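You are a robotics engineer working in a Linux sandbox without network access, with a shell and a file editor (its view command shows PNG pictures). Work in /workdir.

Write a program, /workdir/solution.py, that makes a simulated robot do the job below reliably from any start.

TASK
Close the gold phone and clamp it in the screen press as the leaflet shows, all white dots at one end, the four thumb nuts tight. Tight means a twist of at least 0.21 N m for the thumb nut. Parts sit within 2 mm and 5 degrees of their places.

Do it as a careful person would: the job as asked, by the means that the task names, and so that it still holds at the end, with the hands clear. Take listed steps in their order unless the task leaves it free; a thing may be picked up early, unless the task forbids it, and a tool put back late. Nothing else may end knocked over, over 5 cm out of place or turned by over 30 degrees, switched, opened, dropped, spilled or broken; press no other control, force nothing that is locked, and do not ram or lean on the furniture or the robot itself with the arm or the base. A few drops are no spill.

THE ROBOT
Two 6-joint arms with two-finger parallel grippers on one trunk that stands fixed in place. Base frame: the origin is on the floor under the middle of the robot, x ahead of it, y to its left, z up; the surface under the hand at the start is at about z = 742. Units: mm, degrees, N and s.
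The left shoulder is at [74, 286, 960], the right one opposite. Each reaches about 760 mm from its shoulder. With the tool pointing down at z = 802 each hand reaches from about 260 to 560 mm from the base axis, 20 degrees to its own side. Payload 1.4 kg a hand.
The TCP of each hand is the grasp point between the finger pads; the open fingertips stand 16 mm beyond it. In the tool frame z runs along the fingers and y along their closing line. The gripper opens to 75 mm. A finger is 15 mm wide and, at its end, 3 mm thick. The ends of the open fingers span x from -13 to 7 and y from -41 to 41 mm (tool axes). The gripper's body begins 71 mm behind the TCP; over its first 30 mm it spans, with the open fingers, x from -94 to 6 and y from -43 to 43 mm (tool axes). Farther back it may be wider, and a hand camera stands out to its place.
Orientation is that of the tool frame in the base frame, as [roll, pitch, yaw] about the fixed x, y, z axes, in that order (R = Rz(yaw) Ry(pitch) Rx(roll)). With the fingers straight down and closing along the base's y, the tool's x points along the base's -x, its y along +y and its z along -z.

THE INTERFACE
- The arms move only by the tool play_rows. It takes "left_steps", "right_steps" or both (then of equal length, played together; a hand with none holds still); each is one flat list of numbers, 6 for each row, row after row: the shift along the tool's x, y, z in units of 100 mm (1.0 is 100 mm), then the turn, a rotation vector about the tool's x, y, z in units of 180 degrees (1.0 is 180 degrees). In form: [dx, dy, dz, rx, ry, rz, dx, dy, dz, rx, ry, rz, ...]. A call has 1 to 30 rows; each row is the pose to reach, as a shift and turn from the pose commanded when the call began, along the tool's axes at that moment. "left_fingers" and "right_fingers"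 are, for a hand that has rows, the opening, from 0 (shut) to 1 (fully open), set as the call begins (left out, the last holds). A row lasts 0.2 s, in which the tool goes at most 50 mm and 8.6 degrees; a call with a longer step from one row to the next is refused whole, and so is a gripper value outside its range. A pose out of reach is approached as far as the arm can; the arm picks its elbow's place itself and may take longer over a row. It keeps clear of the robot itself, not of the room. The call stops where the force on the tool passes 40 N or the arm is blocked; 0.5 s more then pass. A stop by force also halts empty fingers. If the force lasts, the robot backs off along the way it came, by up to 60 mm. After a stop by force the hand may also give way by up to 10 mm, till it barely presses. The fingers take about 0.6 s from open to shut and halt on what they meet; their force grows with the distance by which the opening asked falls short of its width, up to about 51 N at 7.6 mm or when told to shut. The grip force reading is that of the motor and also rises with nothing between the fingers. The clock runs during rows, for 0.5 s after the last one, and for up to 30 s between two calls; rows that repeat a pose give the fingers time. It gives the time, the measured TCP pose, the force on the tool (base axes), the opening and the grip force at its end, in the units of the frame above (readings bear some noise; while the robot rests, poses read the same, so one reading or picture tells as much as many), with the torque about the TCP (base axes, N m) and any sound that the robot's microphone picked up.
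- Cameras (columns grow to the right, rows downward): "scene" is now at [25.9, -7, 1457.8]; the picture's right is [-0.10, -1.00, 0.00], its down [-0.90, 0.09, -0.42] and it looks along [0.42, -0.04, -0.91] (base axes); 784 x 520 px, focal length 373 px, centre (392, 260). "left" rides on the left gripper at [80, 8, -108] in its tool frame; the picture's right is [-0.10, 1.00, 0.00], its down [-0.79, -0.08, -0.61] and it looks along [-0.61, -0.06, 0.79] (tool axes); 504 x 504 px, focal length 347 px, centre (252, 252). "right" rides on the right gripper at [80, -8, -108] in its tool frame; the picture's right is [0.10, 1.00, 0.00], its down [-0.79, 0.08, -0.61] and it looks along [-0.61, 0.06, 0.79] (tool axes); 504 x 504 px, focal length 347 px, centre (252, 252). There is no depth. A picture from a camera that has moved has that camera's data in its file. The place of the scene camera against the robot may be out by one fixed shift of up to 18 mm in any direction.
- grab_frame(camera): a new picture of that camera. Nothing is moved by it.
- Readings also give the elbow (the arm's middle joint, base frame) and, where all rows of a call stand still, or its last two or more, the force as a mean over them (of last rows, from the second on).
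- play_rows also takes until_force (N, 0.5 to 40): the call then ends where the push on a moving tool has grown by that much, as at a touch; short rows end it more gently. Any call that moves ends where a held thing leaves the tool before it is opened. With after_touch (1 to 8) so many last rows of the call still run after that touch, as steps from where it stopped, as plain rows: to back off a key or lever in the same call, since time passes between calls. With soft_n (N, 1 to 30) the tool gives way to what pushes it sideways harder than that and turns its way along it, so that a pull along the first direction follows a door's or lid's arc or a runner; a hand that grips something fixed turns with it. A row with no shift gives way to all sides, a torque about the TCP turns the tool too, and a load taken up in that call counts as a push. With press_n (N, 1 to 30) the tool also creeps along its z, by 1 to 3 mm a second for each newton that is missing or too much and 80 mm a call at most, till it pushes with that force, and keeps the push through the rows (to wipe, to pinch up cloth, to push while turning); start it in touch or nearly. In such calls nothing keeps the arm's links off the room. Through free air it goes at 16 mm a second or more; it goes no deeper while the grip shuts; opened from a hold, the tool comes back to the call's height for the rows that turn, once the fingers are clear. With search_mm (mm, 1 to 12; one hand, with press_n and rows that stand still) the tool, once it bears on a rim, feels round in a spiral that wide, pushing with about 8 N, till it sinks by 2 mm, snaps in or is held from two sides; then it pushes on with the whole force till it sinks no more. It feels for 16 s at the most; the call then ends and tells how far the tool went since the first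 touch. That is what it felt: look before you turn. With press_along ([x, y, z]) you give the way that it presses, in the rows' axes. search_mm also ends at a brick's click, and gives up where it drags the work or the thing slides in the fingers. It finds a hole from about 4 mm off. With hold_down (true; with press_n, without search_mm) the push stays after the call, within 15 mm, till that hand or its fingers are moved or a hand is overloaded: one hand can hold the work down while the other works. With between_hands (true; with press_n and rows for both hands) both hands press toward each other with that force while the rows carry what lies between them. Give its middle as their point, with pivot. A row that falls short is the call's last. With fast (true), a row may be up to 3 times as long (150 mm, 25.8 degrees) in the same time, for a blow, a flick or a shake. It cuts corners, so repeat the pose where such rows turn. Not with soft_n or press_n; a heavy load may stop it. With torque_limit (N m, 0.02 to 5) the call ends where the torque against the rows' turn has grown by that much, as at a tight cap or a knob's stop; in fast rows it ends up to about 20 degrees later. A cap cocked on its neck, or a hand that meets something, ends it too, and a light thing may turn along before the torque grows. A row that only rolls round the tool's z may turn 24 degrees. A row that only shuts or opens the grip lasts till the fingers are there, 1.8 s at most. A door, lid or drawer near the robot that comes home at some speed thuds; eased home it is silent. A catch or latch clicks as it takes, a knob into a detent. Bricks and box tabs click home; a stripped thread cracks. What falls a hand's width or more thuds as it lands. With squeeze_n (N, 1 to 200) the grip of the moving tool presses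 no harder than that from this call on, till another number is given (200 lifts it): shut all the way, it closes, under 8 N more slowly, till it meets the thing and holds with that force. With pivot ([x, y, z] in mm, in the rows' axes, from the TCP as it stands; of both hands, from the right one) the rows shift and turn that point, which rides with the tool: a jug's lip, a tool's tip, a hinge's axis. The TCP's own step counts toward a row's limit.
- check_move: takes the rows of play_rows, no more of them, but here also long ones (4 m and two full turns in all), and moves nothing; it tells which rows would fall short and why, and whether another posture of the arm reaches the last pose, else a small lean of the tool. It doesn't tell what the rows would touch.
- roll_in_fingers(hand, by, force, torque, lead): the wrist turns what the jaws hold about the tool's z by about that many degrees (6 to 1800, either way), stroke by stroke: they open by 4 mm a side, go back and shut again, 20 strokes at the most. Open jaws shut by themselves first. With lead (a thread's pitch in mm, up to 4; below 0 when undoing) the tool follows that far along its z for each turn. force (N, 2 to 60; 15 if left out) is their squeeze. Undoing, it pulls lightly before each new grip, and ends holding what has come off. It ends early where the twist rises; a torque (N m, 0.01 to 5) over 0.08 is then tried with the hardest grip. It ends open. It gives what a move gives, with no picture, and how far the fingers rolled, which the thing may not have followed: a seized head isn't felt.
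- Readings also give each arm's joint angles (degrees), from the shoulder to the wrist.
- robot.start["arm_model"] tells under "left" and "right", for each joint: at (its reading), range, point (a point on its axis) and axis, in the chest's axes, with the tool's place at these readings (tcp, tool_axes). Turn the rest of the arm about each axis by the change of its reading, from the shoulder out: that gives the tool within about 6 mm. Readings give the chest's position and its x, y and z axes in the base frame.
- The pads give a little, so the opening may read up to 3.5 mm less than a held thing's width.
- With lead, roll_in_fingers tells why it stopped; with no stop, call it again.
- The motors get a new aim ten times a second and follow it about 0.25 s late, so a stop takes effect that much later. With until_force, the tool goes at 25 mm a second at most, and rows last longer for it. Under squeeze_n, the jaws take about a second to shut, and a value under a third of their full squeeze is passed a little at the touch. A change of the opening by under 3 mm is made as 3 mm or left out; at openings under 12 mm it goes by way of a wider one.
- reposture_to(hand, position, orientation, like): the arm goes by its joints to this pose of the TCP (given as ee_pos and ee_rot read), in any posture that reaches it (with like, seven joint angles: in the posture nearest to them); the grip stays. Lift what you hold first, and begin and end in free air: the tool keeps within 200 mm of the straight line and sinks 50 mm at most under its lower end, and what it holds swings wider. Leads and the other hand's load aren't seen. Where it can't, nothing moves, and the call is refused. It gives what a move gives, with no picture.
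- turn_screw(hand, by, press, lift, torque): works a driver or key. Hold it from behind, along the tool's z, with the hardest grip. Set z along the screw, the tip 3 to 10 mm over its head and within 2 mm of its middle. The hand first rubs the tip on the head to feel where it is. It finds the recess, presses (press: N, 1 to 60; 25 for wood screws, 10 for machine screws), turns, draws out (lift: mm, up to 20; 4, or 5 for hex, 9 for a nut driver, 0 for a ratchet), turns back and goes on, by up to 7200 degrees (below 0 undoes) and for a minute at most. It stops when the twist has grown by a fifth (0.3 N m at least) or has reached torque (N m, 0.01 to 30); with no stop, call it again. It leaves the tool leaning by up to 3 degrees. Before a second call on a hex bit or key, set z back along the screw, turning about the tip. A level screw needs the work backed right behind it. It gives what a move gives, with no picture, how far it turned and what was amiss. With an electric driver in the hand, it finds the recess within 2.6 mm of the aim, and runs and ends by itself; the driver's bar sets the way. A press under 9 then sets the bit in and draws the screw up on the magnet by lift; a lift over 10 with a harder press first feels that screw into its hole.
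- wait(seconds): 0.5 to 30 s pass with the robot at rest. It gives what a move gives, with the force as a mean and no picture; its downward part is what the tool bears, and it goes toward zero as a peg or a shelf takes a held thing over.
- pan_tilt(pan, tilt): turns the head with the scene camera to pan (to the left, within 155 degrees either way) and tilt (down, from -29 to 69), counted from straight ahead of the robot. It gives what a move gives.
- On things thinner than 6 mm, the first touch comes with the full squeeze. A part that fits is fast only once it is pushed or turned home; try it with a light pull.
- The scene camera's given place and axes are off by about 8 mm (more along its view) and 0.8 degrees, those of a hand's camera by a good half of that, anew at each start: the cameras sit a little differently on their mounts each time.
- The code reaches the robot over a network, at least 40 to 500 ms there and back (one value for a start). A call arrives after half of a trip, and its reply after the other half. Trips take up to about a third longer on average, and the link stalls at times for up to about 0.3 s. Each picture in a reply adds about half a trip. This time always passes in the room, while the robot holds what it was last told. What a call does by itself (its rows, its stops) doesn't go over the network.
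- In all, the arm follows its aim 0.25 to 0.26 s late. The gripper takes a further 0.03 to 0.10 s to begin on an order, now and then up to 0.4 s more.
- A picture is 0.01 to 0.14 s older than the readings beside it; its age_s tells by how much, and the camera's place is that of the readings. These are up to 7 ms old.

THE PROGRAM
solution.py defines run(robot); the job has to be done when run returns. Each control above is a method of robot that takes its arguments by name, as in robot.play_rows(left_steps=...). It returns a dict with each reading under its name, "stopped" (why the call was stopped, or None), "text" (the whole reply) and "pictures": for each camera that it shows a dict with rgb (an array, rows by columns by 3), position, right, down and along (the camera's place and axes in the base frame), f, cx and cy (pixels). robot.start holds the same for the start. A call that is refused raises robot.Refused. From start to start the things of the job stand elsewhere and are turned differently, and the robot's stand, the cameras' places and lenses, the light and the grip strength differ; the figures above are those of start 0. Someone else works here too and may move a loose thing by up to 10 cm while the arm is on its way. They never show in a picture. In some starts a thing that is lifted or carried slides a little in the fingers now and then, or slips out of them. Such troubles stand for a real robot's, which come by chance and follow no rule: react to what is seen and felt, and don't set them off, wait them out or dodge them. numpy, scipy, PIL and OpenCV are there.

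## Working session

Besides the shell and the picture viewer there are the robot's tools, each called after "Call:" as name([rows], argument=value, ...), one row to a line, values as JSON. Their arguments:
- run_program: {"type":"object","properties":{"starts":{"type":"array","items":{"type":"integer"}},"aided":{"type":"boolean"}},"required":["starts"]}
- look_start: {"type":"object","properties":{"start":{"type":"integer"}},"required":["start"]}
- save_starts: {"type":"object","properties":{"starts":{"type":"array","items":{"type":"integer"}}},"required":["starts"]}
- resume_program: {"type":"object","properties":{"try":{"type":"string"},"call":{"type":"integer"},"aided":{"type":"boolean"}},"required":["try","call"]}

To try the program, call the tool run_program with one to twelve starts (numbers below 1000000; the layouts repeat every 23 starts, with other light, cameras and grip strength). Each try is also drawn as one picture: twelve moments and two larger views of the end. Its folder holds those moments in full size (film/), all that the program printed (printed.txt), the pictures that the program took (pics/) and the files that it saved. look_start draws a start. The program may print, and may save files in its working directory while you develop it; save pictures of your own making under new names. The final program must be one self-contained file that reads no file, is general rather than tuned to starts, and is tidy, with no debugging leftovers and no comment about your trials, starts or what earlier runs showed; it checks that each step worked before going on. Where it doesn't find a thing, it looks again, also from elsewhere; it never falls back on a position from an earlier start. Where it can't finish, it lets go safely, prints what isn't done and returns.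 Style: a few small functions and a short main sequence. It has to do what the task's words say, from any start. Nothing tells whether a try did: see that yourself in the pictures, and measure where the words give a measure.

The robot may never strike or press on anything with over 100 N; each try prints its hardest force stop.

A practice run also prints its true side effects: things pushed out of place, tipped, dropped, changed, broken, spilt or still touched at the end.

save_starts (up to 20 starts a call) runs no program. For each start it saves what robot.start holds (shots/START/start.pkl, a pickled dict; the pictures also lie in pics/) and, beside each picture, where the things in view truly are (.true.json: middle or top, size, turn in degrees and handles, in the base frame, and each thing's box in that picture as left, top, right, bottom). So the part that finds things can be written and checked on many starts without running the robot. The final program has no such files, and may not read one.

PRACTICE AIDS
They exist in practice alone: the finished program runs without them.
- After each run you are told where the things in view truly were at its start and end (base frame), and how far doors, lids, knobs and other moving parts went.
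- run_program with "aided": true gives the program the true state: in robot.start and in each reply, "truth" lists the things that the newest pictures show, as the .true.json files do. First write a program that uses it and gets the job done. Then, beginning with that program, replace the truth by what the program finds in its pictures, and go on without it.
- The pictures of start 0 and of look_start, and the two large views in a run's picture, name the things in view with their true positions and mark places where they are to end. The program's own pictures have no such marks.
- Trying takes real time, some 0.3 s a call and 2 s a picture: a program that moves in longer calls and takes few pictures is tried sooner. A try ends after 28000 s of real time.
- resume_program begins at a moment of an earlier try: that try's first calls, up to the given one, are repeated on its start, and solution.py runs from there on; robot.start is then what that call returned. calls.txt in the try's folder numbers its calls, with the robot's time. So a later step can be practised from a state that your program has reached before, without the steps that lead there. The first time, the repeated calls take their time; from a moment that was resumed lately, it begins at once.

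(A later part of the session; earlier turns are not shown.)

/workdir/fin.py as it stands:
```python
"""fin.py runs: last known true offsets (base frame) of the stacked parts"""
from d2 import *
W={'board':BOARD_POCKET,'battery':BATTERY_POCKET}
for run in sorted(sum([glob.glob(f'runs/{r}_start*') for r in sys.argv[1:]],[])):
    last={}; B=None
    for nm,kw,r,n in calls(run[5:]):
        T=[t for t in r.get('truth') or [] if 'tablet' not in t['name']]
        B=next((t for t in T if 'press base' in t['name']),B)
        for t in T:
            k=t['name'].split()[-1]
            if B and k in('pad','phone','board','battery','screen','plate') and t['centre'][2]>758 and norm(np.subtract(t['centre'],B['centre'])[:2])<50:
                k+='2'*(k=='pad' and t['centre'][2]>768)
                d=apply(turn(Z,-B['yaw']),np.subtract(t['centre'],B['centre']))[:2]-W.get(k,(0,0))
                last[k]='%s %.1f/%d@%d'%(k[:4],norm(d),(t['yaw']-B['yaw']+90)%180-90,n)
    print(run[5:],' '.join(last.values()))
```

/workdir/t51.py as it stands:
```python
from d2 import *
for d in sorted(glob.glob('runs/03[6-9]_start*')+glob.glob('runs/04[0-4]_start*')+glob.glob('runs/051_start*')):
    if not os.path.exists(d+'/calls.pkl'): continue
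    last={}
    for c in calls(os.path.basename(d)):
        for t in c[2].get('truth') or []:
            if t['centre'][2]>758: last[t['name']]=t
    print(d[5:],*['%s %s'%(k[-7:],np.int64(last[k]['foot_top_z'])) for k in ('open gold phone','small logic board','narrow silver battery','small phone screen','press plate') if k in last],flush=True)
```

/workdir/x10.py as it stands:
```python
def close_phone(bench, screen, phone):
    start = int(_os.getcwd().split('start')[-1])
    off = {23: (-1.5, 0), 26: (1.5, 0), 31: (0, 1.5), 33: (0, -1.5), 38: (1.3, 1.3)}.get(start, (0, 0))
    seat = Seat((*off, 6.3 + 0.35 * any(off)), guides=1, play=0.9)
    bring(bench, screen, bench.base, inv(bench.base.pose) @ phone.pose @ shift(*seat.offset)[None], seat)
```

```bash
cd /workdir; sed -i "s/sorted(glob.glob('runs\/03\[6-9\]_start\*')+glob.glob('runs\/04\[0-4\]_start\*')+glob.glob('runs\/051_start\*'))/sorted(glob.glob('runs\/%s_start*'%sys.argv[1]))/" t51.py; python3 t51.py 053 | tail; grep TROUBLE runs/053_start*/log.txt | cut -c1-170; for s in 23 26 31 33 38 32 35 41; do echo "== $s"; grep "tightened" runs/053_start$s/log.txt | awk '{printf "%s/%s ", $4,$5}'; echo; done; grep -E "\] stroke |MARK run|MARK snug" runs/053_start23/log.txt | tail -14 | cut -c1-190
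```

```text
053_start23 d phone [763 770] c board [764 768] battery [764 768]  screen [769 773] s plate [777 806]
053_start26 d phone [763 770] c board [764 768] battery [764 768]  screen [769 772] s plate [777 805]
053_start31 d phone [763 770] c board [764 768] battery [764 768]  screen [769 773] s plate [777 805]
053_start32 d phone [763 770] c board [764 768] battery [764 768]  screen [769 772] s plate [777 805]
053_start33 d phone [763 770] c board [764 768] battery [764 768]  screen [769 772] s plate [777 805]
053_start35 d phone [763 770] c board [764 768] battery [764 768]  screen [769 772] s plate [777 805]
053_start38 d phone [763 770] c board [764 768] battery [764 768]  screen [769 772] s plate [777 805]
053_start41 d phone [763 770] c board [764 768] battery [764 768]  screen [769 772] s plate [777 805]
runs/053_start23/log.txt:[43 91s] TROUBLE the pad is not where it was
runs/053_start23/log.txt:[750 1328s] TROUBLE the left arm: stopped in row 8 (left hand): the held thing left the tool; the commanded pose is now the measured one
runs/053_start26/log.txt:[33 70s] TROUBLE the pad is not where it was
runs/053_start31/log.txt:[523 850s] TROUBLE the nut is not where it was
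runs/053_start31/log.txt:[639 1094s] TROUBLE the left arm: stopped in row 8 (left hand): the held thing left the tool; the commanded pose is now the measured one
runs/053_start31/log.txt:[650 1112s] TROUBLE the left arm: stopped in row 9 (left hand): the held thing left the tool; the commanded pose is now the measured one
runs/053_start32/log.txt:[216 356s] TROUBLE the left arm: stopped in row 4 (left hand): the held thing left the tool; the commanded pose is now the measured one
runs/053_start32/log.txt:[297 464s] TROUBLE the left arm: stopped in row 4 (left hand): the held thing left the tool; the commanded pose is now the measured one
runs/053_start32/log.txt:[1045 1644s] TROUBLE a nut was not gripped
runs/053_start33/log.txt:[401 606s] TROUBLE the nut is not where it was
runs/053_start35/log.txt:[64 114s] TROUBLE the phone is not where it was
runs/053_start35/log.txt:[694 1081s] TROUBLE the nut is not where it was
runs/053_start35/log.txt:[704 1098s] TROUBLE the nut is not where it was
runs/053_start38/log.txt:[253 391s] TROUBLE the left arm: stopped in row 3 (left hand): the held thing left the tool; the commanded pose is now the measured one
runs/053_start38/log.txt:[274 425s] TROUBLE the screen was not gripped
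runs/053_start38/log.txt:[648 1014s] TROUBLE the nut does not go down
== 23
8.29/0.37 1.00/0.47 2.00/0.42 5.67/0.38 15.44/0.37 1.00/0.40 3.10/0.36 28.77/0.34 24.57/0.35 1.00/0.43 4.21/0.43 18.98/0.37 20.75/0.37 2.52/0.37 1.97/0.36 1.65/0.36 29.12/0.38 1.42/0.34 1.00/0.41 2.70/0.52 4.12/0.57 1.53/0.37 1.86/0.37 1.56/0.38 
== 26
30/0.09 20.38/0.43 30/0.25 16.69/0.37 16.19/0.40 1.00/0.35 3.70/0.35 6.94/0.40 3.70/0.36 1.30/0.35 1.00/0.35 2.53/0.41 
== 31
30/0.00 30/-0.08 30/-0.02 30/0.30 45/0.24 45/-0.02 45/-0.04 1.00/0.48 4.72/0.43 60/0.04 60/-0.06 6.02/0.39 1.93/0.41 15.00/0.37 3.29/0.40 2.62/0.46 1.00/0.37 2.92/0.45 1.00/0.43 2.40/0.37 
== 33
23.87/0.36 22.41/0.36 30/-0.02 30/0.12 2.63/0.35 2.99/0.34 10.94/0.39 3.37/0.34 1.00/0.34 2.77/0.36 1.51/0.34 3.60/0.36 
== 38
30/0.02 30/0.27 30/0.01 30/0.14 11.63/0.44 4.64/0.37 12.54/0.35 11.24/0.36 2.55/0.34 3.21/0.37 1.13/0.38 1.61/0.34 
== 32
30/0.10 14.17/0.36 30/0.01 16.41/0.36 12.40/0.47 5.83/0.42 12.45/0.37 6.26/0.49 1.04/0.38 2.00/0.43 1.00/0.35 1.00/0.46 
== 35
30/0.00 8.78/0.34 30/0.22 30/0.29 11.79/0.38 4.58/0.36 9.44/0.37 5.02/0.36 6.55/0.37 3.37/0.47 3.37/0.40 1.20/0.41 5.31/0.36 3.05/0.42 1.00/0.49 2.79/0.39 
== 41
30/0.21 30/0.33 30/0.00 30/0.14 1.00/0.42 7.95/0.35 17.57/0.35 1.00/0.34 1.79/0.34 6.61/0.41 2.62/0.34 4.43/0.43 2.73/0.36 3.46/0.35 3.39/0.35 3.69/0.37 
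[705 1230s] stroke 173.33 1800.49 25.40 0.03 [ 0.53 -1.02 -0.93 -0.04 -0.37 -0.51] true yaw -85 z 792 [784.0, 799.0] plate [466.0, 71.0] 114 [776.0, 806.0]
[707 1232s] MARK run down
[713 1244s] stroke 90.00 1891.16 27.30 -0.01 [ 3.44 -0.8   0.71 -0.39 -0.86 -0.4 ] true yaw -58 z 791 [784.0, 799.0] plate [466.0, 71.0] 114 [776.0, 806.0]
[715 1249s] stroke 81.34 1973.23 27.00 0.02 [ 1.02 -0.56 -0.7  -0.33 -0.28 -0.27] true yaw -140 z 791 [784.0, 799.0] plate [466.0, 71.0] 114 [776.0, 806.0]
[721 1265s] stroke 171.89 1972.90 25.70 -0.03 [ 1.19 -1.22  2.64 -0.34 -0.21 -0.6 ] true yaw -63 z 791 [784.0, 799.0] plate [466.0, 71.0] 113 [777.0, 806.0]
[727 1280s] stroke 172.21 1973.18 25.70 -0.05 [ 0.03  0.93  0.99  0.35  0.07 -0.32] true yaw -18 z 791 [784.0, 799.0] plate [466.0, 71.0] 113 [778.0, 806.0]
[736 1297s] stroke 172.01 1973.19 27.00 0.03 [ 0.15 -1.56  0.77 -0.28  0.45 -0.31] true yaw 102 z 791 [784.0, 799.0] plate [466.0, 71.0] 113 [778.0, 806.0]
[742 1310s] stroke 90.00 2063.05 25.90 0.11 [ 1.02 -0.89  2.27 -0.39 -0.4  -1.18] true yaw 134 z 791 [783.0, 798.0] plate [466.0, 72.0] 113 [777.0, 806.0]
[745 1316s] stroke 81.95 2145.93 25.90 0.01 [-1.16  2.82  0.54  0.55  0.46 -0.07] true yaw 132 z 791 [783.0, 798.0] plate [466.0, 72.0] 113 [777.0, 806.0]
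[750 1328s] stroke 172.10 1972.90 0.00 -0.07 [  4.01  23.69  -0.44   5.02  -1.95 -42.55] true yaw -61 z 791 [784.0, 799.0] plate [466.0, 72.0] 114 [777.0, 806.0]
[760 1346s] stroke 135.00 2108.36 25.90 0.06 [-0.22  0.61 -0.32  0.35 -0.36 -0.82] true yaw -10 z 791 [784.0, 799.0] plate [466.0, 72.0] 114 [777.0, 806.0]
[762 1351s] stroke 36.64 2146.01 25.90 -0.16 [-3.79  0.35 -1.81  0.3   0.76  0.01] true yaw -10 z 791 [784.0, 799.0] plate [466.0, 72.0] 114 [777.0, 806.0]
[771 1367s] stroke 171.81 2144.34 26.70 0.22 [-0.61 -0.59 -1.12  0.08  0.04 -1.66] true yaw 50 z 791 [783.0, 798.0] plate [466.0, 72.0] 114 [777.0, 806.0]
[773 1370s] MARK snug
```

```bash
cd /workdir && python3 fin.py 053 2>&1 | tail -8; grep -h "behind" runs/053_start*/log.txt | awk '{printf "%s/%s ", $4,$5}'
```

```text
053_start23 pad2 2.0/0@1324 pad 1.0/0@1324 phon 1.0/0@1324 boar 1.3/0@1324 batt 1.4/0@1324 scre 3.2/1@1324 plat 1.0/1@1325
053_start26 pad2 0.0/0@1157 pad 0.0/0@1156 phon 0.0/1@1156 boar 0.5/1@1156 batt 0.2/1@1157 scre 0.0/0@1156 plat 1.0/0@1157
053_start31 pad2 1.0/0@540 pad 1.0/0@540 phon 1.4/0@540 boar 1.5/0@529 batt 0.6/0@540 scre 1.4/0@540 plat 1.0/-1@1128
053_start32 pad2 1.0/0@1051 pad 1.0/0@585 phon 0.0/0@1051 boar 0.6/0@305 batt 0.6/0@305 scre 0.0/0@1051 plat 1.4/0@1154
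053_start33 pad2 0.0/0@540 pad 1.0/0@540 phon 0.0/0@540 boar 0.5/0@540 batt 0.9/0@407 scre 0.0/0@540 plat 1.4/-1@1034
053_start35 pad2 1.0/0@1289 pad 1.0/0@1289 phon 0.0/0@1289 boar 0.6/0@687 batt 0.4/0@687 scre 0.0/0@1289 plat 0.0/0@1289
053_start38 pad2 1.0/-1@1051 pad 0.0/0@1051 phon 1.0/0@1051 boar 1.0/0@261 batt 1.5/0@261 scre 1.4/0@1051 plat 0.0/0@1051
053_start41 pad2 1.0/-1@914 pad 0.0/-1@914 phon 1.0/0@914 boar 0.3/0@913 batt 0.8/0@913 scre 1.0/0@914 plat 1.0/-1@914
0.27/0.91 0.35/0.71 0.32/0.77 0.22/0.78 0.31/0.81 0.51/0.67 0.14/0.89 0.59/0.98 0.38/0.74 -0.10/0.73 0.22/0.78 -0.10/0.69 -0.07/0.90 0.29/0.91 0.26/0.82 0.03/0.85 0.00/0.71 0.37/0.85 0.58/0.64 0.25/0.84 0.23/0.76 0.22/0.75 0.35/0.71 0.50/0.88 0.87/0.79 0.23/0.74 0.28/0.80 0.07/0.76 0.46/0.73 1.21/0.86 0.32/0.68 0.23/0.78 
```

```bash
cd /workdir; ls; wc -l s/*.py; cat s/j_nuts.py s/z_main.py
```

```text
G.json
att.py
ba.py
ba0.pkl
bias.py
build.py
d2.py
dev.py
devhead.py
drops.py
e1.py
e10.py
e2.py
e3.py
e4.py
e5.py
e6.py
e9.py
ed.py
errdata.py
faults.txt
fin.py
final_v1.py
firstpics.pkl
fit.py
fl.sh
geo.py
jj.py
lg.sh
limit.txt
mont.py
nplot.py
nutturns.py
ny.py
o0.txt
p2.py
pics
pv.py
r1.py
r2.py
r3.py
refit.py
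resume.txt
rp.py
runs
s
s_v1
s_v2
s_v3
s_v4
s_v5
s_v6
s_v7
s_v8
shots
slips.py
solution.py
src
start0
sv.py
t1.py
t10.py
t11.py
t12.py
t13.py
t14.py
t15.py
t16.py
t17.py
t18.py
t19.py
t2.py
t20.py
t21.py
t22.py
t23.py
t24.py
t25.py
t26.py
t27.py
t28.py
t29.py
t3.py
t30.py
t31.py
t32.py
t33.npy
t33.py
t34.py
t35.py
t36.py
t37.py
t38.py
t39.py
t4.py
t40.py
t41.py
t42.py
t43.py
t44.py
t45.py
t46.py
t47.py
t48.py
t49.py
t5.py
t50.py
t51.py
t52.py
t6.py
t7.py
t8.py
t9.py
tab.py
tr.py
trk.py
tt.py
tw.sh
x1.py
x10.py
x2.py
x3.py
x4.py
x5.py
x6.py
x7.py
x8.py
x9.py
zoom.py
  124 s/a_geometry.py
  130 s/b_shapes.py
   66 s/c_belief.py
  284 s/d_vision.py
  177 s/e_arm.py
  163 s/f_bench.py
  316 s/g_plan.py
   99 s/h_skills.py
  290 s/i_parts.py
  144 s/j_nuts.py
   58 s/z_main.py
 1851 total


# ---------------------------------------------------------------- thumb nuts

PITCH, THREAD_START = 1.25, 48.5
CLEAR_OF_PLATE, NEARLY_HOME = 5 * 360, 6 * 360 - 15
NUT_OPENING, NUT_CORNERS, STROKE_STEP = 42.0, 26.0, 7.5
TIGHT, TAUT = 0.34, 0.08


def plan_strokes(bench, nut, spans):
    """The arm and its holds round a nut, clockwise, that make the longest and easiest stroke of these."""
    options = []
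    for arm, lean in itertools.product(bench.arms, (8.0, 16.0, 24.0, 32.0)):
        azimuths = bearing_of(arm.side, nut.pose[:3, 3]) - heading(nut.pose) - STROKE_STEP * np.arange(-15, 16)
        holds = leaning_holds(0.0, 6.0, azimuths, lean)
        cost = strain(arm, obstacles(bench, arm, nut), nut.pose @ holds, NUT_OPENING, 10) + 0.3 * is_parked(arm)
        for count in np.int64(np.divide(spans, STROKE_STEP)):
            for span in (slice(first, first + count + 1) for first in range(len(cost) - count)):
                options.append(((1 + cost[span].mean() + cost[span].max() ** 2 + lean / 60) / count, arm, holds[span]))
    cost, arm, holds = min(options, key=lambda option: option[0])
    dev_log("strokes", cost, arm.side, len(holds), 180 - tilt(holds[0]))  #DEV
    if not np.isfinite(cost):
        raise Trouble("a nut cannot be reached")
    return arm, holds


def reach_nut(bench, arm, nut, hold):
    park(bench, arm.other)
    if abs(arm.opening - NUT_OPENING) > 3:
        arm.grip(NUT_OPENING)
    travel(bench, arm, raised(arm, nut.pose @ hold, LIFT))
    bench.base.doubt((1, 1, 0, 0, 0, 1))
    bench.look(arm, nut)
    check_press(bench)
    arm.steer(nut.pose @ hold, 2, 1.2)


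def wind(nut, degrees):
    nut.wound += degrees
    nut.local = nut.local @ shift(z=-PITCH * degrees / 360)


def turned_since(arm, start):
    return (10 - heading(arm.tool.pose @ inv(start))) % 360 - 10


def stroke(arm, nut, degrees):
    """Grips a nut lightly and turns it clockwise; the first stroke presses it onto the thread."""
    start, (swing, press) = arm.tool.pose, (23, 1) if nut.wound else (12, 3)
    angles = np.linspace(0, -degrees - 1, int(degrees / swing) + 2)[1:]
    path = arm.solve(shift(z=-press) @ nut.pose @ turn(Z, angles) @ hold_of(arm, nut))
    try:
        arm.follow(np.minimum(path, JOINT_HIGH), 60, swing + 1, **arm.fingers_to(0, 20))
    finally:
        wind(nut, turned_since(arm, start) * is_holding(arm, nut))
        dev_log("stroke", degrees, nut.wound, arm.opening, arm.twist, arm.miss(arm.frames(path[-1])[-1]), dev_truth(arm.robot, nut))  #DEV
    if not is_holding(arm, nut):
        raise Trouble("a nut was not gripped")
    arm.own_twist += 0.1 * np.clip(arm.twist, -0.1, 0.1)


def swing_back(arm, nut, holds):
    path = arm.solve(shift(z=1) @ nut.pose @ holds[::3])
    arm.follow(path[path[:, 5] < max(arm.joints[5] - 5, path[1, 5])][::-1], 60, 24, **arm.fingers_to(NUT_OPENING))
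    arm.steer(nut.pose @ holds[0], 2.5, 2)


def check_height(bench, arm, nut):
    """Takes back counted turns which a nut is seen not to have made."""
    nut.forget(1.0, (0.1, 0.1, 1.5, 0.1, 0.1, 0.1))
    bench.look(arm, nut)
    behind = nut.error[2, 3]
    dev_log("  behind", behind, nut.match)  #DEV
    nut.forget(1.0, (0.1, 0.1, 0.3, 0.1, 0.1, 0.1))
    if behind > 1.5:
        wind(nut, -min(nut.wound, (behind - 0.7) * 360 / PITCH))


def run_down(bench, nut, goal):
    """Winds a nut on, stroke by stroke, until it has made so many degrees in all."""
    arm, holds = plan_strokes(bench, nut, (45, 90, 135, 180, 225))
    reach_nut(bench, arm, nut, holds[0])
    for _ in range(60):
        stroke(arm, nut, np.clip(goal - nut.wound, 5, STROKE_STEP * (len(holds) - 1)))
        if nut.wound > goal - 12 and goal == CLEAR_OF_PLATE:
            check_height(bench, arm, nut)
        if nut.wound > goal - 12:
            withdraw(arm, **arm.fingers_to(NUT_OPENING))
            return True
        swing_back(arm, nut, holds)
    raise Trouble("a nut does not run down")


def grip_flats(arm, nut, holds):
    """Takes the hardest grip, a little farther round if the fingers met the nut's corners."""
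    arm.grip(0)
    if arm.opening > NUT_CORNERS:
        arm.grip(NUT_OPENING)
        arm.steer(nut.pose @ holds[3], 2, 1.2)
        arm.grip(0)
    if not is_holding(arm, nut):
        raise Trouble("a nut was not gripped")


def tighten(bench, nut, most):
    """Turns a nut in small steps until the wrist feels it tight. Tells by how many degrees it gave way."""
    arm, holds = plan_strokes(bench, nut, (45, most + 30))
    reach_nut(bench, arm, nut, holds[0])
    grip_flats(arm, nut, holds)
    slack, hold, angle = arm.tool.pose, hold_of(arm, nut), 0.0
    while arm.twist < TIGHT and angle < STROKE_STEP * (len(holds) - 4):
        if arm.twist < TAUT:
            slack = arm.tool.pose
        angle += 0.7 + 5 * (TIGHT - max(arm.twist, -TAUT))
        arm.play([arm.solve(shift(z=1) @ nut.pose @ turn(Z, -angle) @ hold)])
        dev_log("  twist", arm.twist, heading(arm.tool.pose), arm.opening, arm.miss(nut.pose @ holds[0])[2], dev_truth(arm.robot, nut))  #DEV
    given = max(1.0, turned_since(arm, slack)) if arm.twist >= TIGHT else most
    dev_log("tightened", given, arm.twist, arm.opening, arm.own_twist, "low", arm.miss(nut.pose @ holds[0])[2])  #DEV
    withdraw(arm, **arm.fingers_to(NUT_OPENING))
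    dev_mark(bench, "tight")  #DEV
    return given


def fit_nut(bench, nut, stud):
    fit(bench, nut, bench.base, Seat((*stud, THREAD_START), guides=8, play=2.2))
    nut.hang(bench.base, shift(*stud, THREAD_START), (0.1, 0.1, 0.3, 0.1, 0.1, 0.1))
    persist(bench, bench.base, lambda _: run_down(bench, nut, CLEAR_OF_PLATE), 6)
    dev_mark(bench, "run down")  #DEV


def snug_all(bench, nuts):
    """Brings the nuts to the plate crosswise, so that it stays level. One that the fingers slip off is there."""
    for goal, nut in itertools.product(((CLEAR_OF_PLATE + NEARLY_HOME) / 2, NEARLY_HOME), nuts):
        persist(bench, bench.base, lambda count: count > 0 or run_down(bench, nut, goal), 4)
    dev_mark(bench, "snug")  #DEV


def tighten_all(bench, nuts):
    """Tightens the nuts crosswise, a little at a time, until a whole round finds each one tight."""
    for most in (30, 45, 60, 90, 90, 90, 90, 90):
        if max(persist(bench, bench.base, lambda _: tighten(bench, nut, most), 4) for nut in nuts) < 6:
            return
    raise Trouble("the nuts do not stay tight")


# ---------------------------------------------------------------- the job

def get_ready(bench):
    fold_arms(bench)
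    survey(bench, [bench.mat, *bench.parts])
    for arm in bench.arms[::-1]:
        calibrate(bench, arm)
    bench.rails.hang(bench.room, levelled(bench.screen.pose, SURFACE), EXACT)
    dev_mark(bench, "calibrated")  #DEV


def leaflet(bench):
    """The steps in their order. Each part gets the heading of the base, which puts all white dots at one end."""
    base, plate, pad, second_pad, screen, phone, battery, *nuts, board = bench.parts
    return [("finding the parts", get_ready),
            ("first pad", fit, pad, base, Seat((0, 0, 16.5), guides=8, play=1.3)),
            ("phone", fit, phone, base, Seat((0, 0, 21.7), guides=3, play=1.3)),
            ("board", fit, board, phone, Seat((*BOARD_POCKET, 1.3), guides=1.5, play=0.9)),
            ("battery", fit, battery, phone, Seat((*BATTERY_POCKET, 1.3), guides=1.5, play=0.9)),
            ("screen", close_phone, screen, phone),
            ("second pad", cover, second_pad, screen),
            ("plate", fit, plate, base, Seat((0, 0, 36), guides=19, play=1.3, gap=1.5)),
            *[("a nut", fit_nut, nut, stud) for nut, stud in zip(nuts, STUDS[[0, 2, 1, 3]])],
            ("running the nuts down", snug_all, nuts),
            ("tightening the nuts", tighten_all, nuts)]


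def stand_clear(bench, arm):
    """Empties and parks a hand, lifting it a little more each time that it finds no way."""
    trouble = None
    for _ in range(3):
        try:
            if trouble or any(part.parent is arm.tool for part in bench.parts) or arm.tool.pose[2, 3] < SURFACE + 80:
                free_hand(bench, arm)
            return park(bench, arm)
        except (Trouble, bench.robot.Refused) as error:
            trouble = error
    print(f"The {arm.side} hand is not clear: {trouble}.")


def run(robot):
    robot = DevRobot(robot)  #DEV
    bench = Bench(robot)
    steps = leaflet(bench)
    dev_resume(bench, steps)  #DEV
    for done, (_, action, *details) in enumerate(steps):
        _DEV["left"] = len(steps) - done + _DEV.get("cut", 0)  #DEV
        try:
            action(bench, *details)
        except (Trouble, robot.Refused) as trouble:
            print(f"Stopped: {trouble}. Not done:", ", ".join(step[0] for step in steps[done:]))
            break
    for arm in bench.arms:
        stand_clear(bench, arm)
    bench.overview(*HEAD_POSES[0])  #DEV
    dev_mark(bench, "end")  #DEV
```

```bash
cd /workdir; cat lg.sh; grep -n TROUBLE runs/053_start31/log.txt runs/053_start32/log.txt; sed -n '630,660p' runs/053_start31/calls.txt | cut -c1-200
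```

```text
#!/bin/bash
# lg.sh run [from to] : short log
grep -v "steer\|route\| pic \|twist\|stroke \| gap \|pick miss\|  grip\|find " /workdir/runs/$1/log.txt | sed 's/np.float64(\([0-9.]\{1,4\}\)[0-9e-]*)/\1/g; s/  */ /g' | awk -v a=${2:-0} -v b=${3:-99999} '{n=substr($1,2)+0; if(n>=a&&n<=b)print}' | cut -c1-${W:-150}
runs/053_start31/log.txt:661:[523 850s] TROUBLE the nut is not where it was
runs/053_start31/log.txt:804:[639 1094s] TROUBLE the left arm: stopped in row 8 (left hand): the held thing left the tool; the commanded pose is now the measured one
runs/053_start31/log.txt:812:[650 1112s] TROUBLE the left arm: stopped in row 9 (left hand): the held thing left the tool; the commanded pose is now the measured one
runs/053_start32/log.txt:294:[216 356s] TROUBLE the left arm: stopped in row 4 (left hand): the held thing left the tool; the commanded pose is now the measured one
runs/053_start32/log.txt:389:[297 464s] TROUBLE the left arm: stopped in row 4 (left hand): the held thing left the tool; the commanded pose is now the measured one
runs/053_start32/log.txt:1188:[1045 1644s] TROUBLE a nut was not gripped
630 1073.7 s play_rows
631 1073.7 s grab_frame
632 1076.0 s play_rows
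633 1077.2 s play_rows
634 1081.1 s play_rows
635 1082.9 s play_rows
636 1087.2 s play_rows
637 1087.3 s grab_frame
638 1089.5 s play_rows
639 1093.6 s play_rows
640 1094.7 s wait
641 1096.3 s play_rows
642 1097.7 s play_rows
643 1098.9 s play_rows
644 1099.9 s play_rows
645 1101.5 s wait
646 1102.2 s reposture_to
647 1105.9 s play_rows
648 1106.0 s grab_frame
649 1108.2 s play_rows
650 1112.5 s play_rows
651 1113.6 s wait
652 1115.4 s play_rows
653 1116.5 s play_rows
654 1118.1 s wait
655 1118.9 s reposture_to
656 1123.2 s play_rows
657 1124.4 s pan_tilt
658 1125.5 s wait
659 1125.5 s grab_frame
660 1126.8 s play_rows
```

```bash
cd /workdir; cat s/h_skills.py s/i_parts.py
```

```text
# ---------------------------------------------------------------- looking round

HEAD_POSES = ((10, 55), (20, 60), (0, 50))
WRIST_POSES = ((0, 0, 0, 140), (20, 20, 50, 110), (-10, -20, -50, 110), (25, -15, 0, 100))


def travel(bench, arm, goal, load=None, wanted_gap=22.0):
    """Takes an arm round the obstacles to these joint angles, gently at both ends."""
    if arm.adrift:
        arm.renew_aim()
    speed, way = (35, 7.5) if load else (50, 14), route(bench, arm, np.array(goal), load, wanted_gap)
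    path = np.vstack([arm.joints, arm.spaced([arm.joints, *way], *speed)])
    setting_out, arriving = 0.6 * path[0] + 0.4 * path[1], path[-1] + np.outer((0.45, 0.15, 0), path[-2] - path[-1])
    arm.follow([setting_out, *path[1:-1], *arriving], *np.multiply(speed, 1.05))


def withdraw(arm, height=LIFT, **options):
    arm.follow([raised(arm, arm.tool.pose, height)], pace=10, **options)


def is_parked(arm):
    return np.abs(arm.joints - PARKED[arm.side]).max() < 5


def park(bench, arm):
    if not is_parked(arm):
        travel(bench, arm, PARKED[arm.side], wanted_gap=40)


def fold_arms(bench):
    """Takes the arms out of the head's view, drawing each in before it turns."""
    for arm in bench.arms:
        arm.follow([np.r_[arm.joints[0], PARKED[arm.side][1:]], np.array(PARKED[arm.side])])


def hover(bench, arm, points, weights, wrist):
    """Takes a hand, with the wrist in a given pose, to where its camera shows most of some points."""
    lean, swing, roll, height = map(float, wrist)
    places = apply(bench.mat.pose, combinations(np.arange(-160, 120, 20), np.arange(-240, 200, 20), (height,)).T)
    poses = (shift(*places.T) @ turn(Z, bearing_of(arm.side, places))
             @ turn(Y, 180 - lean) @ turn(X, swing) @ turn(Z, roll))
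    sights = apply(inv(poses @ arm.camera.local), points)
    off = norm(sights[..., :2] / np.maximum(sights[..., 2:], 1) - (0, -0.3), axis=-1)
    shown = np.exp(-5 * off ** 2) @ weights
    cost = 100 * strain(arm, obstacles(bench, arm, roomy=True), poses, FULL_OPENING, 70) - shown
    park(bench, arm.other)
    if np.isfinite(cost.min()):
        travel(bench, arm, arm.solve(poses[cost.argmin()]), wanted_gap=50)


def views(bench, last_seen):
    """Views of the bench: from the head, then from the hands, first of where things were last seen."""
    for arm in bench.arms:
        park(bench, arm)
    for pan, down in HEAD_POSES:
        yield bench.overview(pan, down)
    for point in (*last_seen, *apply(bench.mat.pose, 0.6 * bench.mat.shape.grid(2, 3, 0))):
        if point[2] > 0:
            arm = min(bench.arms, key=lambda one: abs(norm(point - SHOULDER[one.side]) - 450))
            hover(bench, arm, [point], [100], (15, 0, 0, 120))
            yield bench.picture(arm)


def is_plain(part):
    """Whether the last view left no doubt about a part."""
    return part.seen > WELL_SEEN and part.match > 0.85 and tilt(part.pose) < 15


def survey(bench, missing, strayed=False):
    """Looks round until the missing things are found."""
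    for view in views(bench, [thing.pose[:3, 3] for thing in missing]):
        if bench.mat not in missing:
            bench.track(view, NEAR if view.camera is bench.head else WIDE)
        elif not bench.find(view, bench.mat, (450, 100, SURFACE), 300):
            continue
        for part in bench.parts:
            if part not in missing and part.parent is bench.room and part.seen > WELL_SEEN and part.match < GOOD_MATCH:
                bench.find(view, part, part.pose[:3, 3], 130)
        middle, on_rails = apply(bench.mat.pose, [(0, 0, 0), (0, 0, RAIL_HEIGHT * (not strayed))])
        missing = [part for part in bench.parts if part in missing and not is_plain(part)
                   and not bench.find(view, part, on_rails if part is bench.screen else middle, 370, strayed)]
        dev_view(bench, view)  #DEV
        if not missing:
            return
    raise Trouble("not found: " + ", ".join(thing.kind for thing in missing))


def calibrate(bench, arm):
    """Looks at the parts with the wrist bent several ways, which teaches the arm's errors."""
    sizes = [norm(part.shape.half) for part in bench.parts]
    for wrist, opening in zip(WRIST_POSES, (FULL_OPENING, 25, 50, FULL_OPENING)):
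        hover(bench, arm, [part.pose[:3, 3] for part in bench.parts], sizes, wrist)
        arm.grip(opening)
        view = bench.picture(arm)
        if wrist is WRIST_POSES[0]:
            align(view, [arm.tool, *arm.fingers], arm.fingers, NEAR)
        bench.track(view, WIDE)


# ---------------------------------------------------------------- moving parts

SQUEEZE = {"plate": 35.0, "nut": 20.0}
WEIGHT = {"plate": 2.5}
HELD = (0.7, 0.7, 0.2, 0.5, 0.5, 1.5)
SLIDING = (0.3, 0.3, 0.15, 0.4, 0.4, 0.5)
NUDGED = (0.4, 0.4, 0.0, 0.0, 0.0, 0.3)
LET_GO = (0.7, 0.7, 0.5, 1, 1, 1)
TOPPLED = 65.0


class Seat(NamedTuple):
    """A part's place on its parent, the height of the guides there, and how far beside and above it may be let go."""
    offset: tuple
    guides: float
    play: float
    gap: float = 0.0


def hold_of(arm, part):
    return inv(part.pose) @ arm.tool.pose


def is_holding(arm, part):
    return -5 < arm.opening - width_in(part, hold_of(arm, part)) < 2


def misfit(part, place):
    """How far each corner of a part is from its place."""
    corners = part.shape.grid(2, 2, 0) * (part.kind != "nut")
    dev_log("  misfit", part.kind, to_twist(inv(place.pose) @ part.pose), part.match)  #DEV
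    return apply(inv(place.pose) @ part.pose, corners) - corners


def sight(bench, arm, part, from_afar):
    """Looks at a part, and from afar seeks it near by if it fits poorly. It must not have moved much."""
    expected = part.pose
    part.doubt((3, 3, 0, 0, 0, 3))
    view = bench.look(arm, part)
    if from_afar and part.match < SURE_MATCH and part.parent is bench.room:
        bench.find(view, part, expected[:3, 3], 130, strayed=True)
    if part.kind == "nut":
        bench.check_side(view, part)
    change = to_twist(inv(expected) @ part.pose)
    missed = part.match < GOOD_MATCH - 0.1 and (from_afar or part.seen > WELL_SEEN)
    if missed or norm(change[:3]) > 15 or norm(change[3:]) > 12:
        raise Trouble(f"the {part.kind} is not where it was")


def approach(bench, arm, part, hold, opening):
    """Brings the fingers, opened so far, from above to a pose on a part."""
    def check(from_afar):
        sight(bench, arm, part, from_afar)
        if np.isinf(strain(arm, obstacles(bench, arm, part), part.pose @ hold[None], opening - 4)).all():
            raise Trouble(f"the {part.kind} has to be taken another way")

    park(bench, arm.other)
    arm.grip(max(opening, 40))
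    travel(bench, arm, vantage(bench, arm, part.pose @ hold))
    check(from_afar=True)
    if opening < 40:
        arm.grip(opening)
    travel(bench, arm, raised(arm, part.pose @ hold, LIFT))
    check(from_afar=False)
    arm.steer(shift(z=2) @ part.pose @ hold, 1.3, 2.5, tries=6)
    arm.steer(shift(z=-0.7) @ part.pose @ hold, 3, 0.9, tries=5)
    dev_log("  pick miss", arm.miss(part.pose @ hold))  #DEV


def pick(bench, arm, part, hold):
    hemmed_in = part.parent is not bench.room or in_phone(bench, part)
    approach(bench, arm, part, hold, width_in(part, hold) + (6 if hemmed_in else 14))
    arm.grip(0, SQUEEZE.get(part.kind, 17.0))
    dev_log("  grip", part.kind, width_in(part, hold), arm.opening)  #DEV
    if not is_holding(arm, part):
        raise Trouble(f"the {part.kind} was not gripped")
    off = to_twist(inv(arm.tool.pose) @ part.pose @ hold)
    part.hang(arm.tool, from_twist(off * (1, 0, 1, 1, 1, part.kind in ROUND_WIDTH)) @ inv(hold), HELD)
    arm.hold, arm.weight = hold, WEIGHT.get(part.kind, 0.3)
    bench.look(arm, part)
    dev_log("  held", to_twist(inv(hold) @ hold_of(arm, part)), part.match)  #DEV
    withdraw(arm)


def push(bench, part, arm, start, move):
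    """Pushes a part with the shut fingertips and finds it again. A folded arm is stiff, so it only skims the mat."""
    approach(bench, arm, part, start, 3)
    before, height = part.pose, np.interp(arm.joints[2], (60, 100), (-4, 2.5))
    bench.vain_pushes.append(apply(before @ start, (0, 0, 16)))
    arm.follow(arm.solve(shift(*np.outer(move, (0, 0.4, 0.7, 1, 0.9))) @ shift(z=height) @ before @ start), pace=5)
    withdraw(arm)
    survey(bench, [part], strayed=True)
    if norm((part.pose - before)[:3, 3]) > 4:
        bench.vain_pushes.pop()
    dev_mark(bench, "pushed")  #DEV


def check_press(bench):
    if bench.base.seen > WELL_SEEN and bench.base.match < 0.3:
        raise Trouble("the press is not where it was")


def watch(bench, arm, part):
    """Looks at the part in the hand, which may have slid, and at what it may have nudged."""
    if not is_holding(arm, part):
        raise Trouble(f"the {part.kind} has slipped out")
    part.doubt(SLIDING)
    for other in bench.parts:
        other.doubt(NUDGED if other is not part else EXACT)
    bench.look(arm, part)


def lower(bench, arm, part, seat):
    """Lowers a held part past its guides until it is seen to be seated. If it sticks, tries nearer and farther too."""
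    def over(height):
        outward = np.cross(arm.tool.pose[:3, Y], (0, 0, 1))
        return shift(*aside * outward) @ bench.place.pose @ shift(z=height) @ hold_of(arm, part)

    entered, aside = max(seat.guides - 4, seat.guides / 3, seat.gap), 0.0
    travel(bench, arm, raised(arm, over(seat.guides), LIFT), part)
    dev_fault(bench, arm, part)  #DEV
    watch(bench, arm, part)
    for leeway, next_way in ((1.0, 0), (1.1, -1), (1.3, 1), (1.6, 0)):
        check_press(bench)
        arm.steer(over(seat.guides + 4), 2.5, 2.5)
        watch(bench, arm, part)
        arm.steer(over(seat.guides + 2), 0.6, 1.2, tries=8)
        arm.steer(over(entered), 0.7, 1.5, tries=5)
        stuck = arm.miss(over(entered))[Z] < -2.5
        if not stuck:
            arm.steer(over(seat.gap or -0.8), 2, 1, tries=5)
        watch(bench, arm, part)
        off, aside = misfit(part, bench.place), stuck * next_way * seat.play
        beside, above = np.abs(off[:, :2]).max(), off[:, Z].mean() - seat.gap
        if beside < leeway * seat.play and above < leeway * (0.8 + 0.06 * seat.guides):
            return
        if part.match < 0.3:
            break
    raise Trouble(f"the {part.kind} does not go down")


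def let_go(arm):
    arm.weight = 0.0
    arm.follow([arm.solve(shift(z=8) @ arm.tool.pose)], pace=2.5, **arm.fingers_to(arm.opening + 6))
    withdraw(arm, LIFT - 8)


def put(bench, arm, part, seat):
    """Puts the part in the hand at the place that the bench has in mind."""
    lower(bench, arm, part, seat)
    part.hang(bench.place.parent, inv(bench.place.parent.pose) @ shift(z=-seat.gap) @ part.pose, LET_GO)
    let_go(arm)


def lay_down(bench, arm, part, spot):
    """Lays the part in the hand on a free spot."""
    travel(bench, arm, raised(arm, spot @ arm.hold, LIFT), part)
    watch(bench, arm, part)
    arm.steer(spot @ shift(z=3) @ arm.hold, 5, 2.5, tries=5)
    arm.steer(spot @ arm.hold, 6, 1.2, tries=5)
    watch(bench, arm, part)
    bench.lay(part, part.pose if tilt(part.pose) > TOPPLED else levelled(part.pose, spot[2, 3]))
    let_go(arm)


def turn_up(bench, part):
    """Turns a toppled part towards upright, or brings it to where that can be done. A flat one is left to tip over."""
    plan = plan_turn(bench, part)
    if not plan:
        return loosen(bench, part, may_clear=False)
    arm, hold, release, spot = plan
    pick(bench, arm, part, hold)
    arm.hold = release
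    lay_down(bench, arm, part, spot)
    if part.kind != "nut":
        survey(bench, [part], strayed=True)
    dev_mark(bench, "turned")  #DEV


def free_hand(bench, arm):
    """Empties a hand and lifts it clear. What it holds is set aside; what it has lost is taken to lie under it."""
    arm.rest()
    for part in bench.parts:
        if part.parent is arm.tool and is_holding(arm, part):
            spot = spot_for(bench, arm, part, arm.hold, arm.hold)
            if spot is None:
                raise Trouble(f"there is no room for the {part.kind}")
            withdraw(arm)
            return lay_down(bench, arm, part, spot)
        if part.parent is arm.tool:
            bench.lay(part, resting(part.shape, part.pose, bench.supports(part)))
            part.match = 0.0
    let_go(arm)


def recover(bench, part):
    """Frees the hands, and seeks the part at work and the press if they were not seen where they should be."""
    for arm in bench.arms:
        if not is_parked(arm):
            free_hand(bench, arm)
    lost = [thing for thing in (bench.base, part)
            if thing.match < GOOD_MATCH and (thing is part or thing.seen > WELL_SEEN)]
    if lost:
        survey(bench, lost, strayed=True)


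def persist(bench, part, step, tries):
    """Repeats a step, which is told how often it has been tried, until it gives a result."""
    trouble, bumps = None, 0
    for count in range(tries):
        try:
            if trouble:
                recover(bench, part)
            trouble = None
            if result := step(count):
                return result
        except Trouble as error:
            trouble, bumps = error, bumps + isinstance(error, Bump)
            dev_log("TROUBLE", trouble)  #DEV
            dev_mark(bench, "trouble")  #DEV
            if bumps > 2:
                break
    raise trouble or Trouble(f"the {part.kind} is not in its place")


def loosen(bench, part, may_clear):
    """Makes a part easier to hold: moves what is in the way, or else pushes it."""
    cost, plan = (0, plan_drag(bench, part)) if in_phone(bench, part) else plan_push(bench, part)
    if may_clear and cost > 0 and (other := in_the_way(bench, part, cost)):
        bring(bench, other, bench.room, free_spots(bench, other))
    elif plan:
        push(bench, part, *plan)
    else:
        raise Trouble(f"the {part.kind} cannot be reached")


def is_seated(bench, arm, part, seat, leeway):
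    bench.look(arm, part)
    off = misfit(part, bench.place)
    dev_mark(bench, part.kind)  #DEV
    excess = max(norm(off.mean(0)[:2]) - seat.play - 0.5, np.abs(off).max() - 3.5,
                 off[:, Z].max() - 1.3 - 0.06 * seat.guides)
    return part.match > GOOD_MATCH - 0.3 * leeway and excess < leeway


def bring(bench, part, parent, places, seat=None):
    """Brings a part to one of its places on a parent, by way of free spots where the arms need that."""
    tried, bearable = [], AWKWARD
    dev_flip(bench, part)  #DEV

    def step(count):
        nonlocal bearable
        if tilt(part.pose) > TOPPLED:
            return turn_up(bench, part)
        if part.parent is bench.room and least_effort(bench, part) > bearable:
            bearable += 1
            return loosen(bench, part, may_clear=parent is not bench.room)
        bearable -= 1
        arm, hold, target, place = plan_transfer(bench, part, parent, places, tried)
        tried.append((arm, hold))
        pick(bench, arm, part, hold)
        bearable = AWKWARD
        if target is bench.room:
            lay_down(bench, arm, part, place)
            return parent is bench.room
        bench.place.hang(parent, place, EXACT)
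        put(bench, arm, part, seat)
        return is_seated(bench, arm, part, seat, leeway=0.07 * count)

    persist(bench, part, step, tries=20)


def fit(bench, part, parent, seat):
    """Fits a part into a seat on a parent, with the parent's heading."""
    headings = np.arange(0, 360, max(30, SYMMETRY.get(part.kind, 360)))
    bring(bench, part, parent, shift(*seat.offset) @ turn(Z, headings), seat)


def close_phone(bench, screen, phone):
    """Fits the screen. As it hides the phone, it goes by where the open phone was seen in the press."""
    seat = Seat((0, 0, 6.3), guides=1, play=0.9)
    bring(bench, screen, bench.base, inv(bench.base.pose) @ phone.pose @ shift(*seat.offset)[None], seat)


def cover(bench, pad, screen):
    """Lays a pad on the screen, midway between the screen's middle and that of the press."""
    x, y, _ = apply(inv(bench.base.pose), screen.pose[:3, 3]) / 2
    fit(bench, pad, bench.base, Seat((x, y, 31), guides=0, play=0.8, gap=1.5))
```

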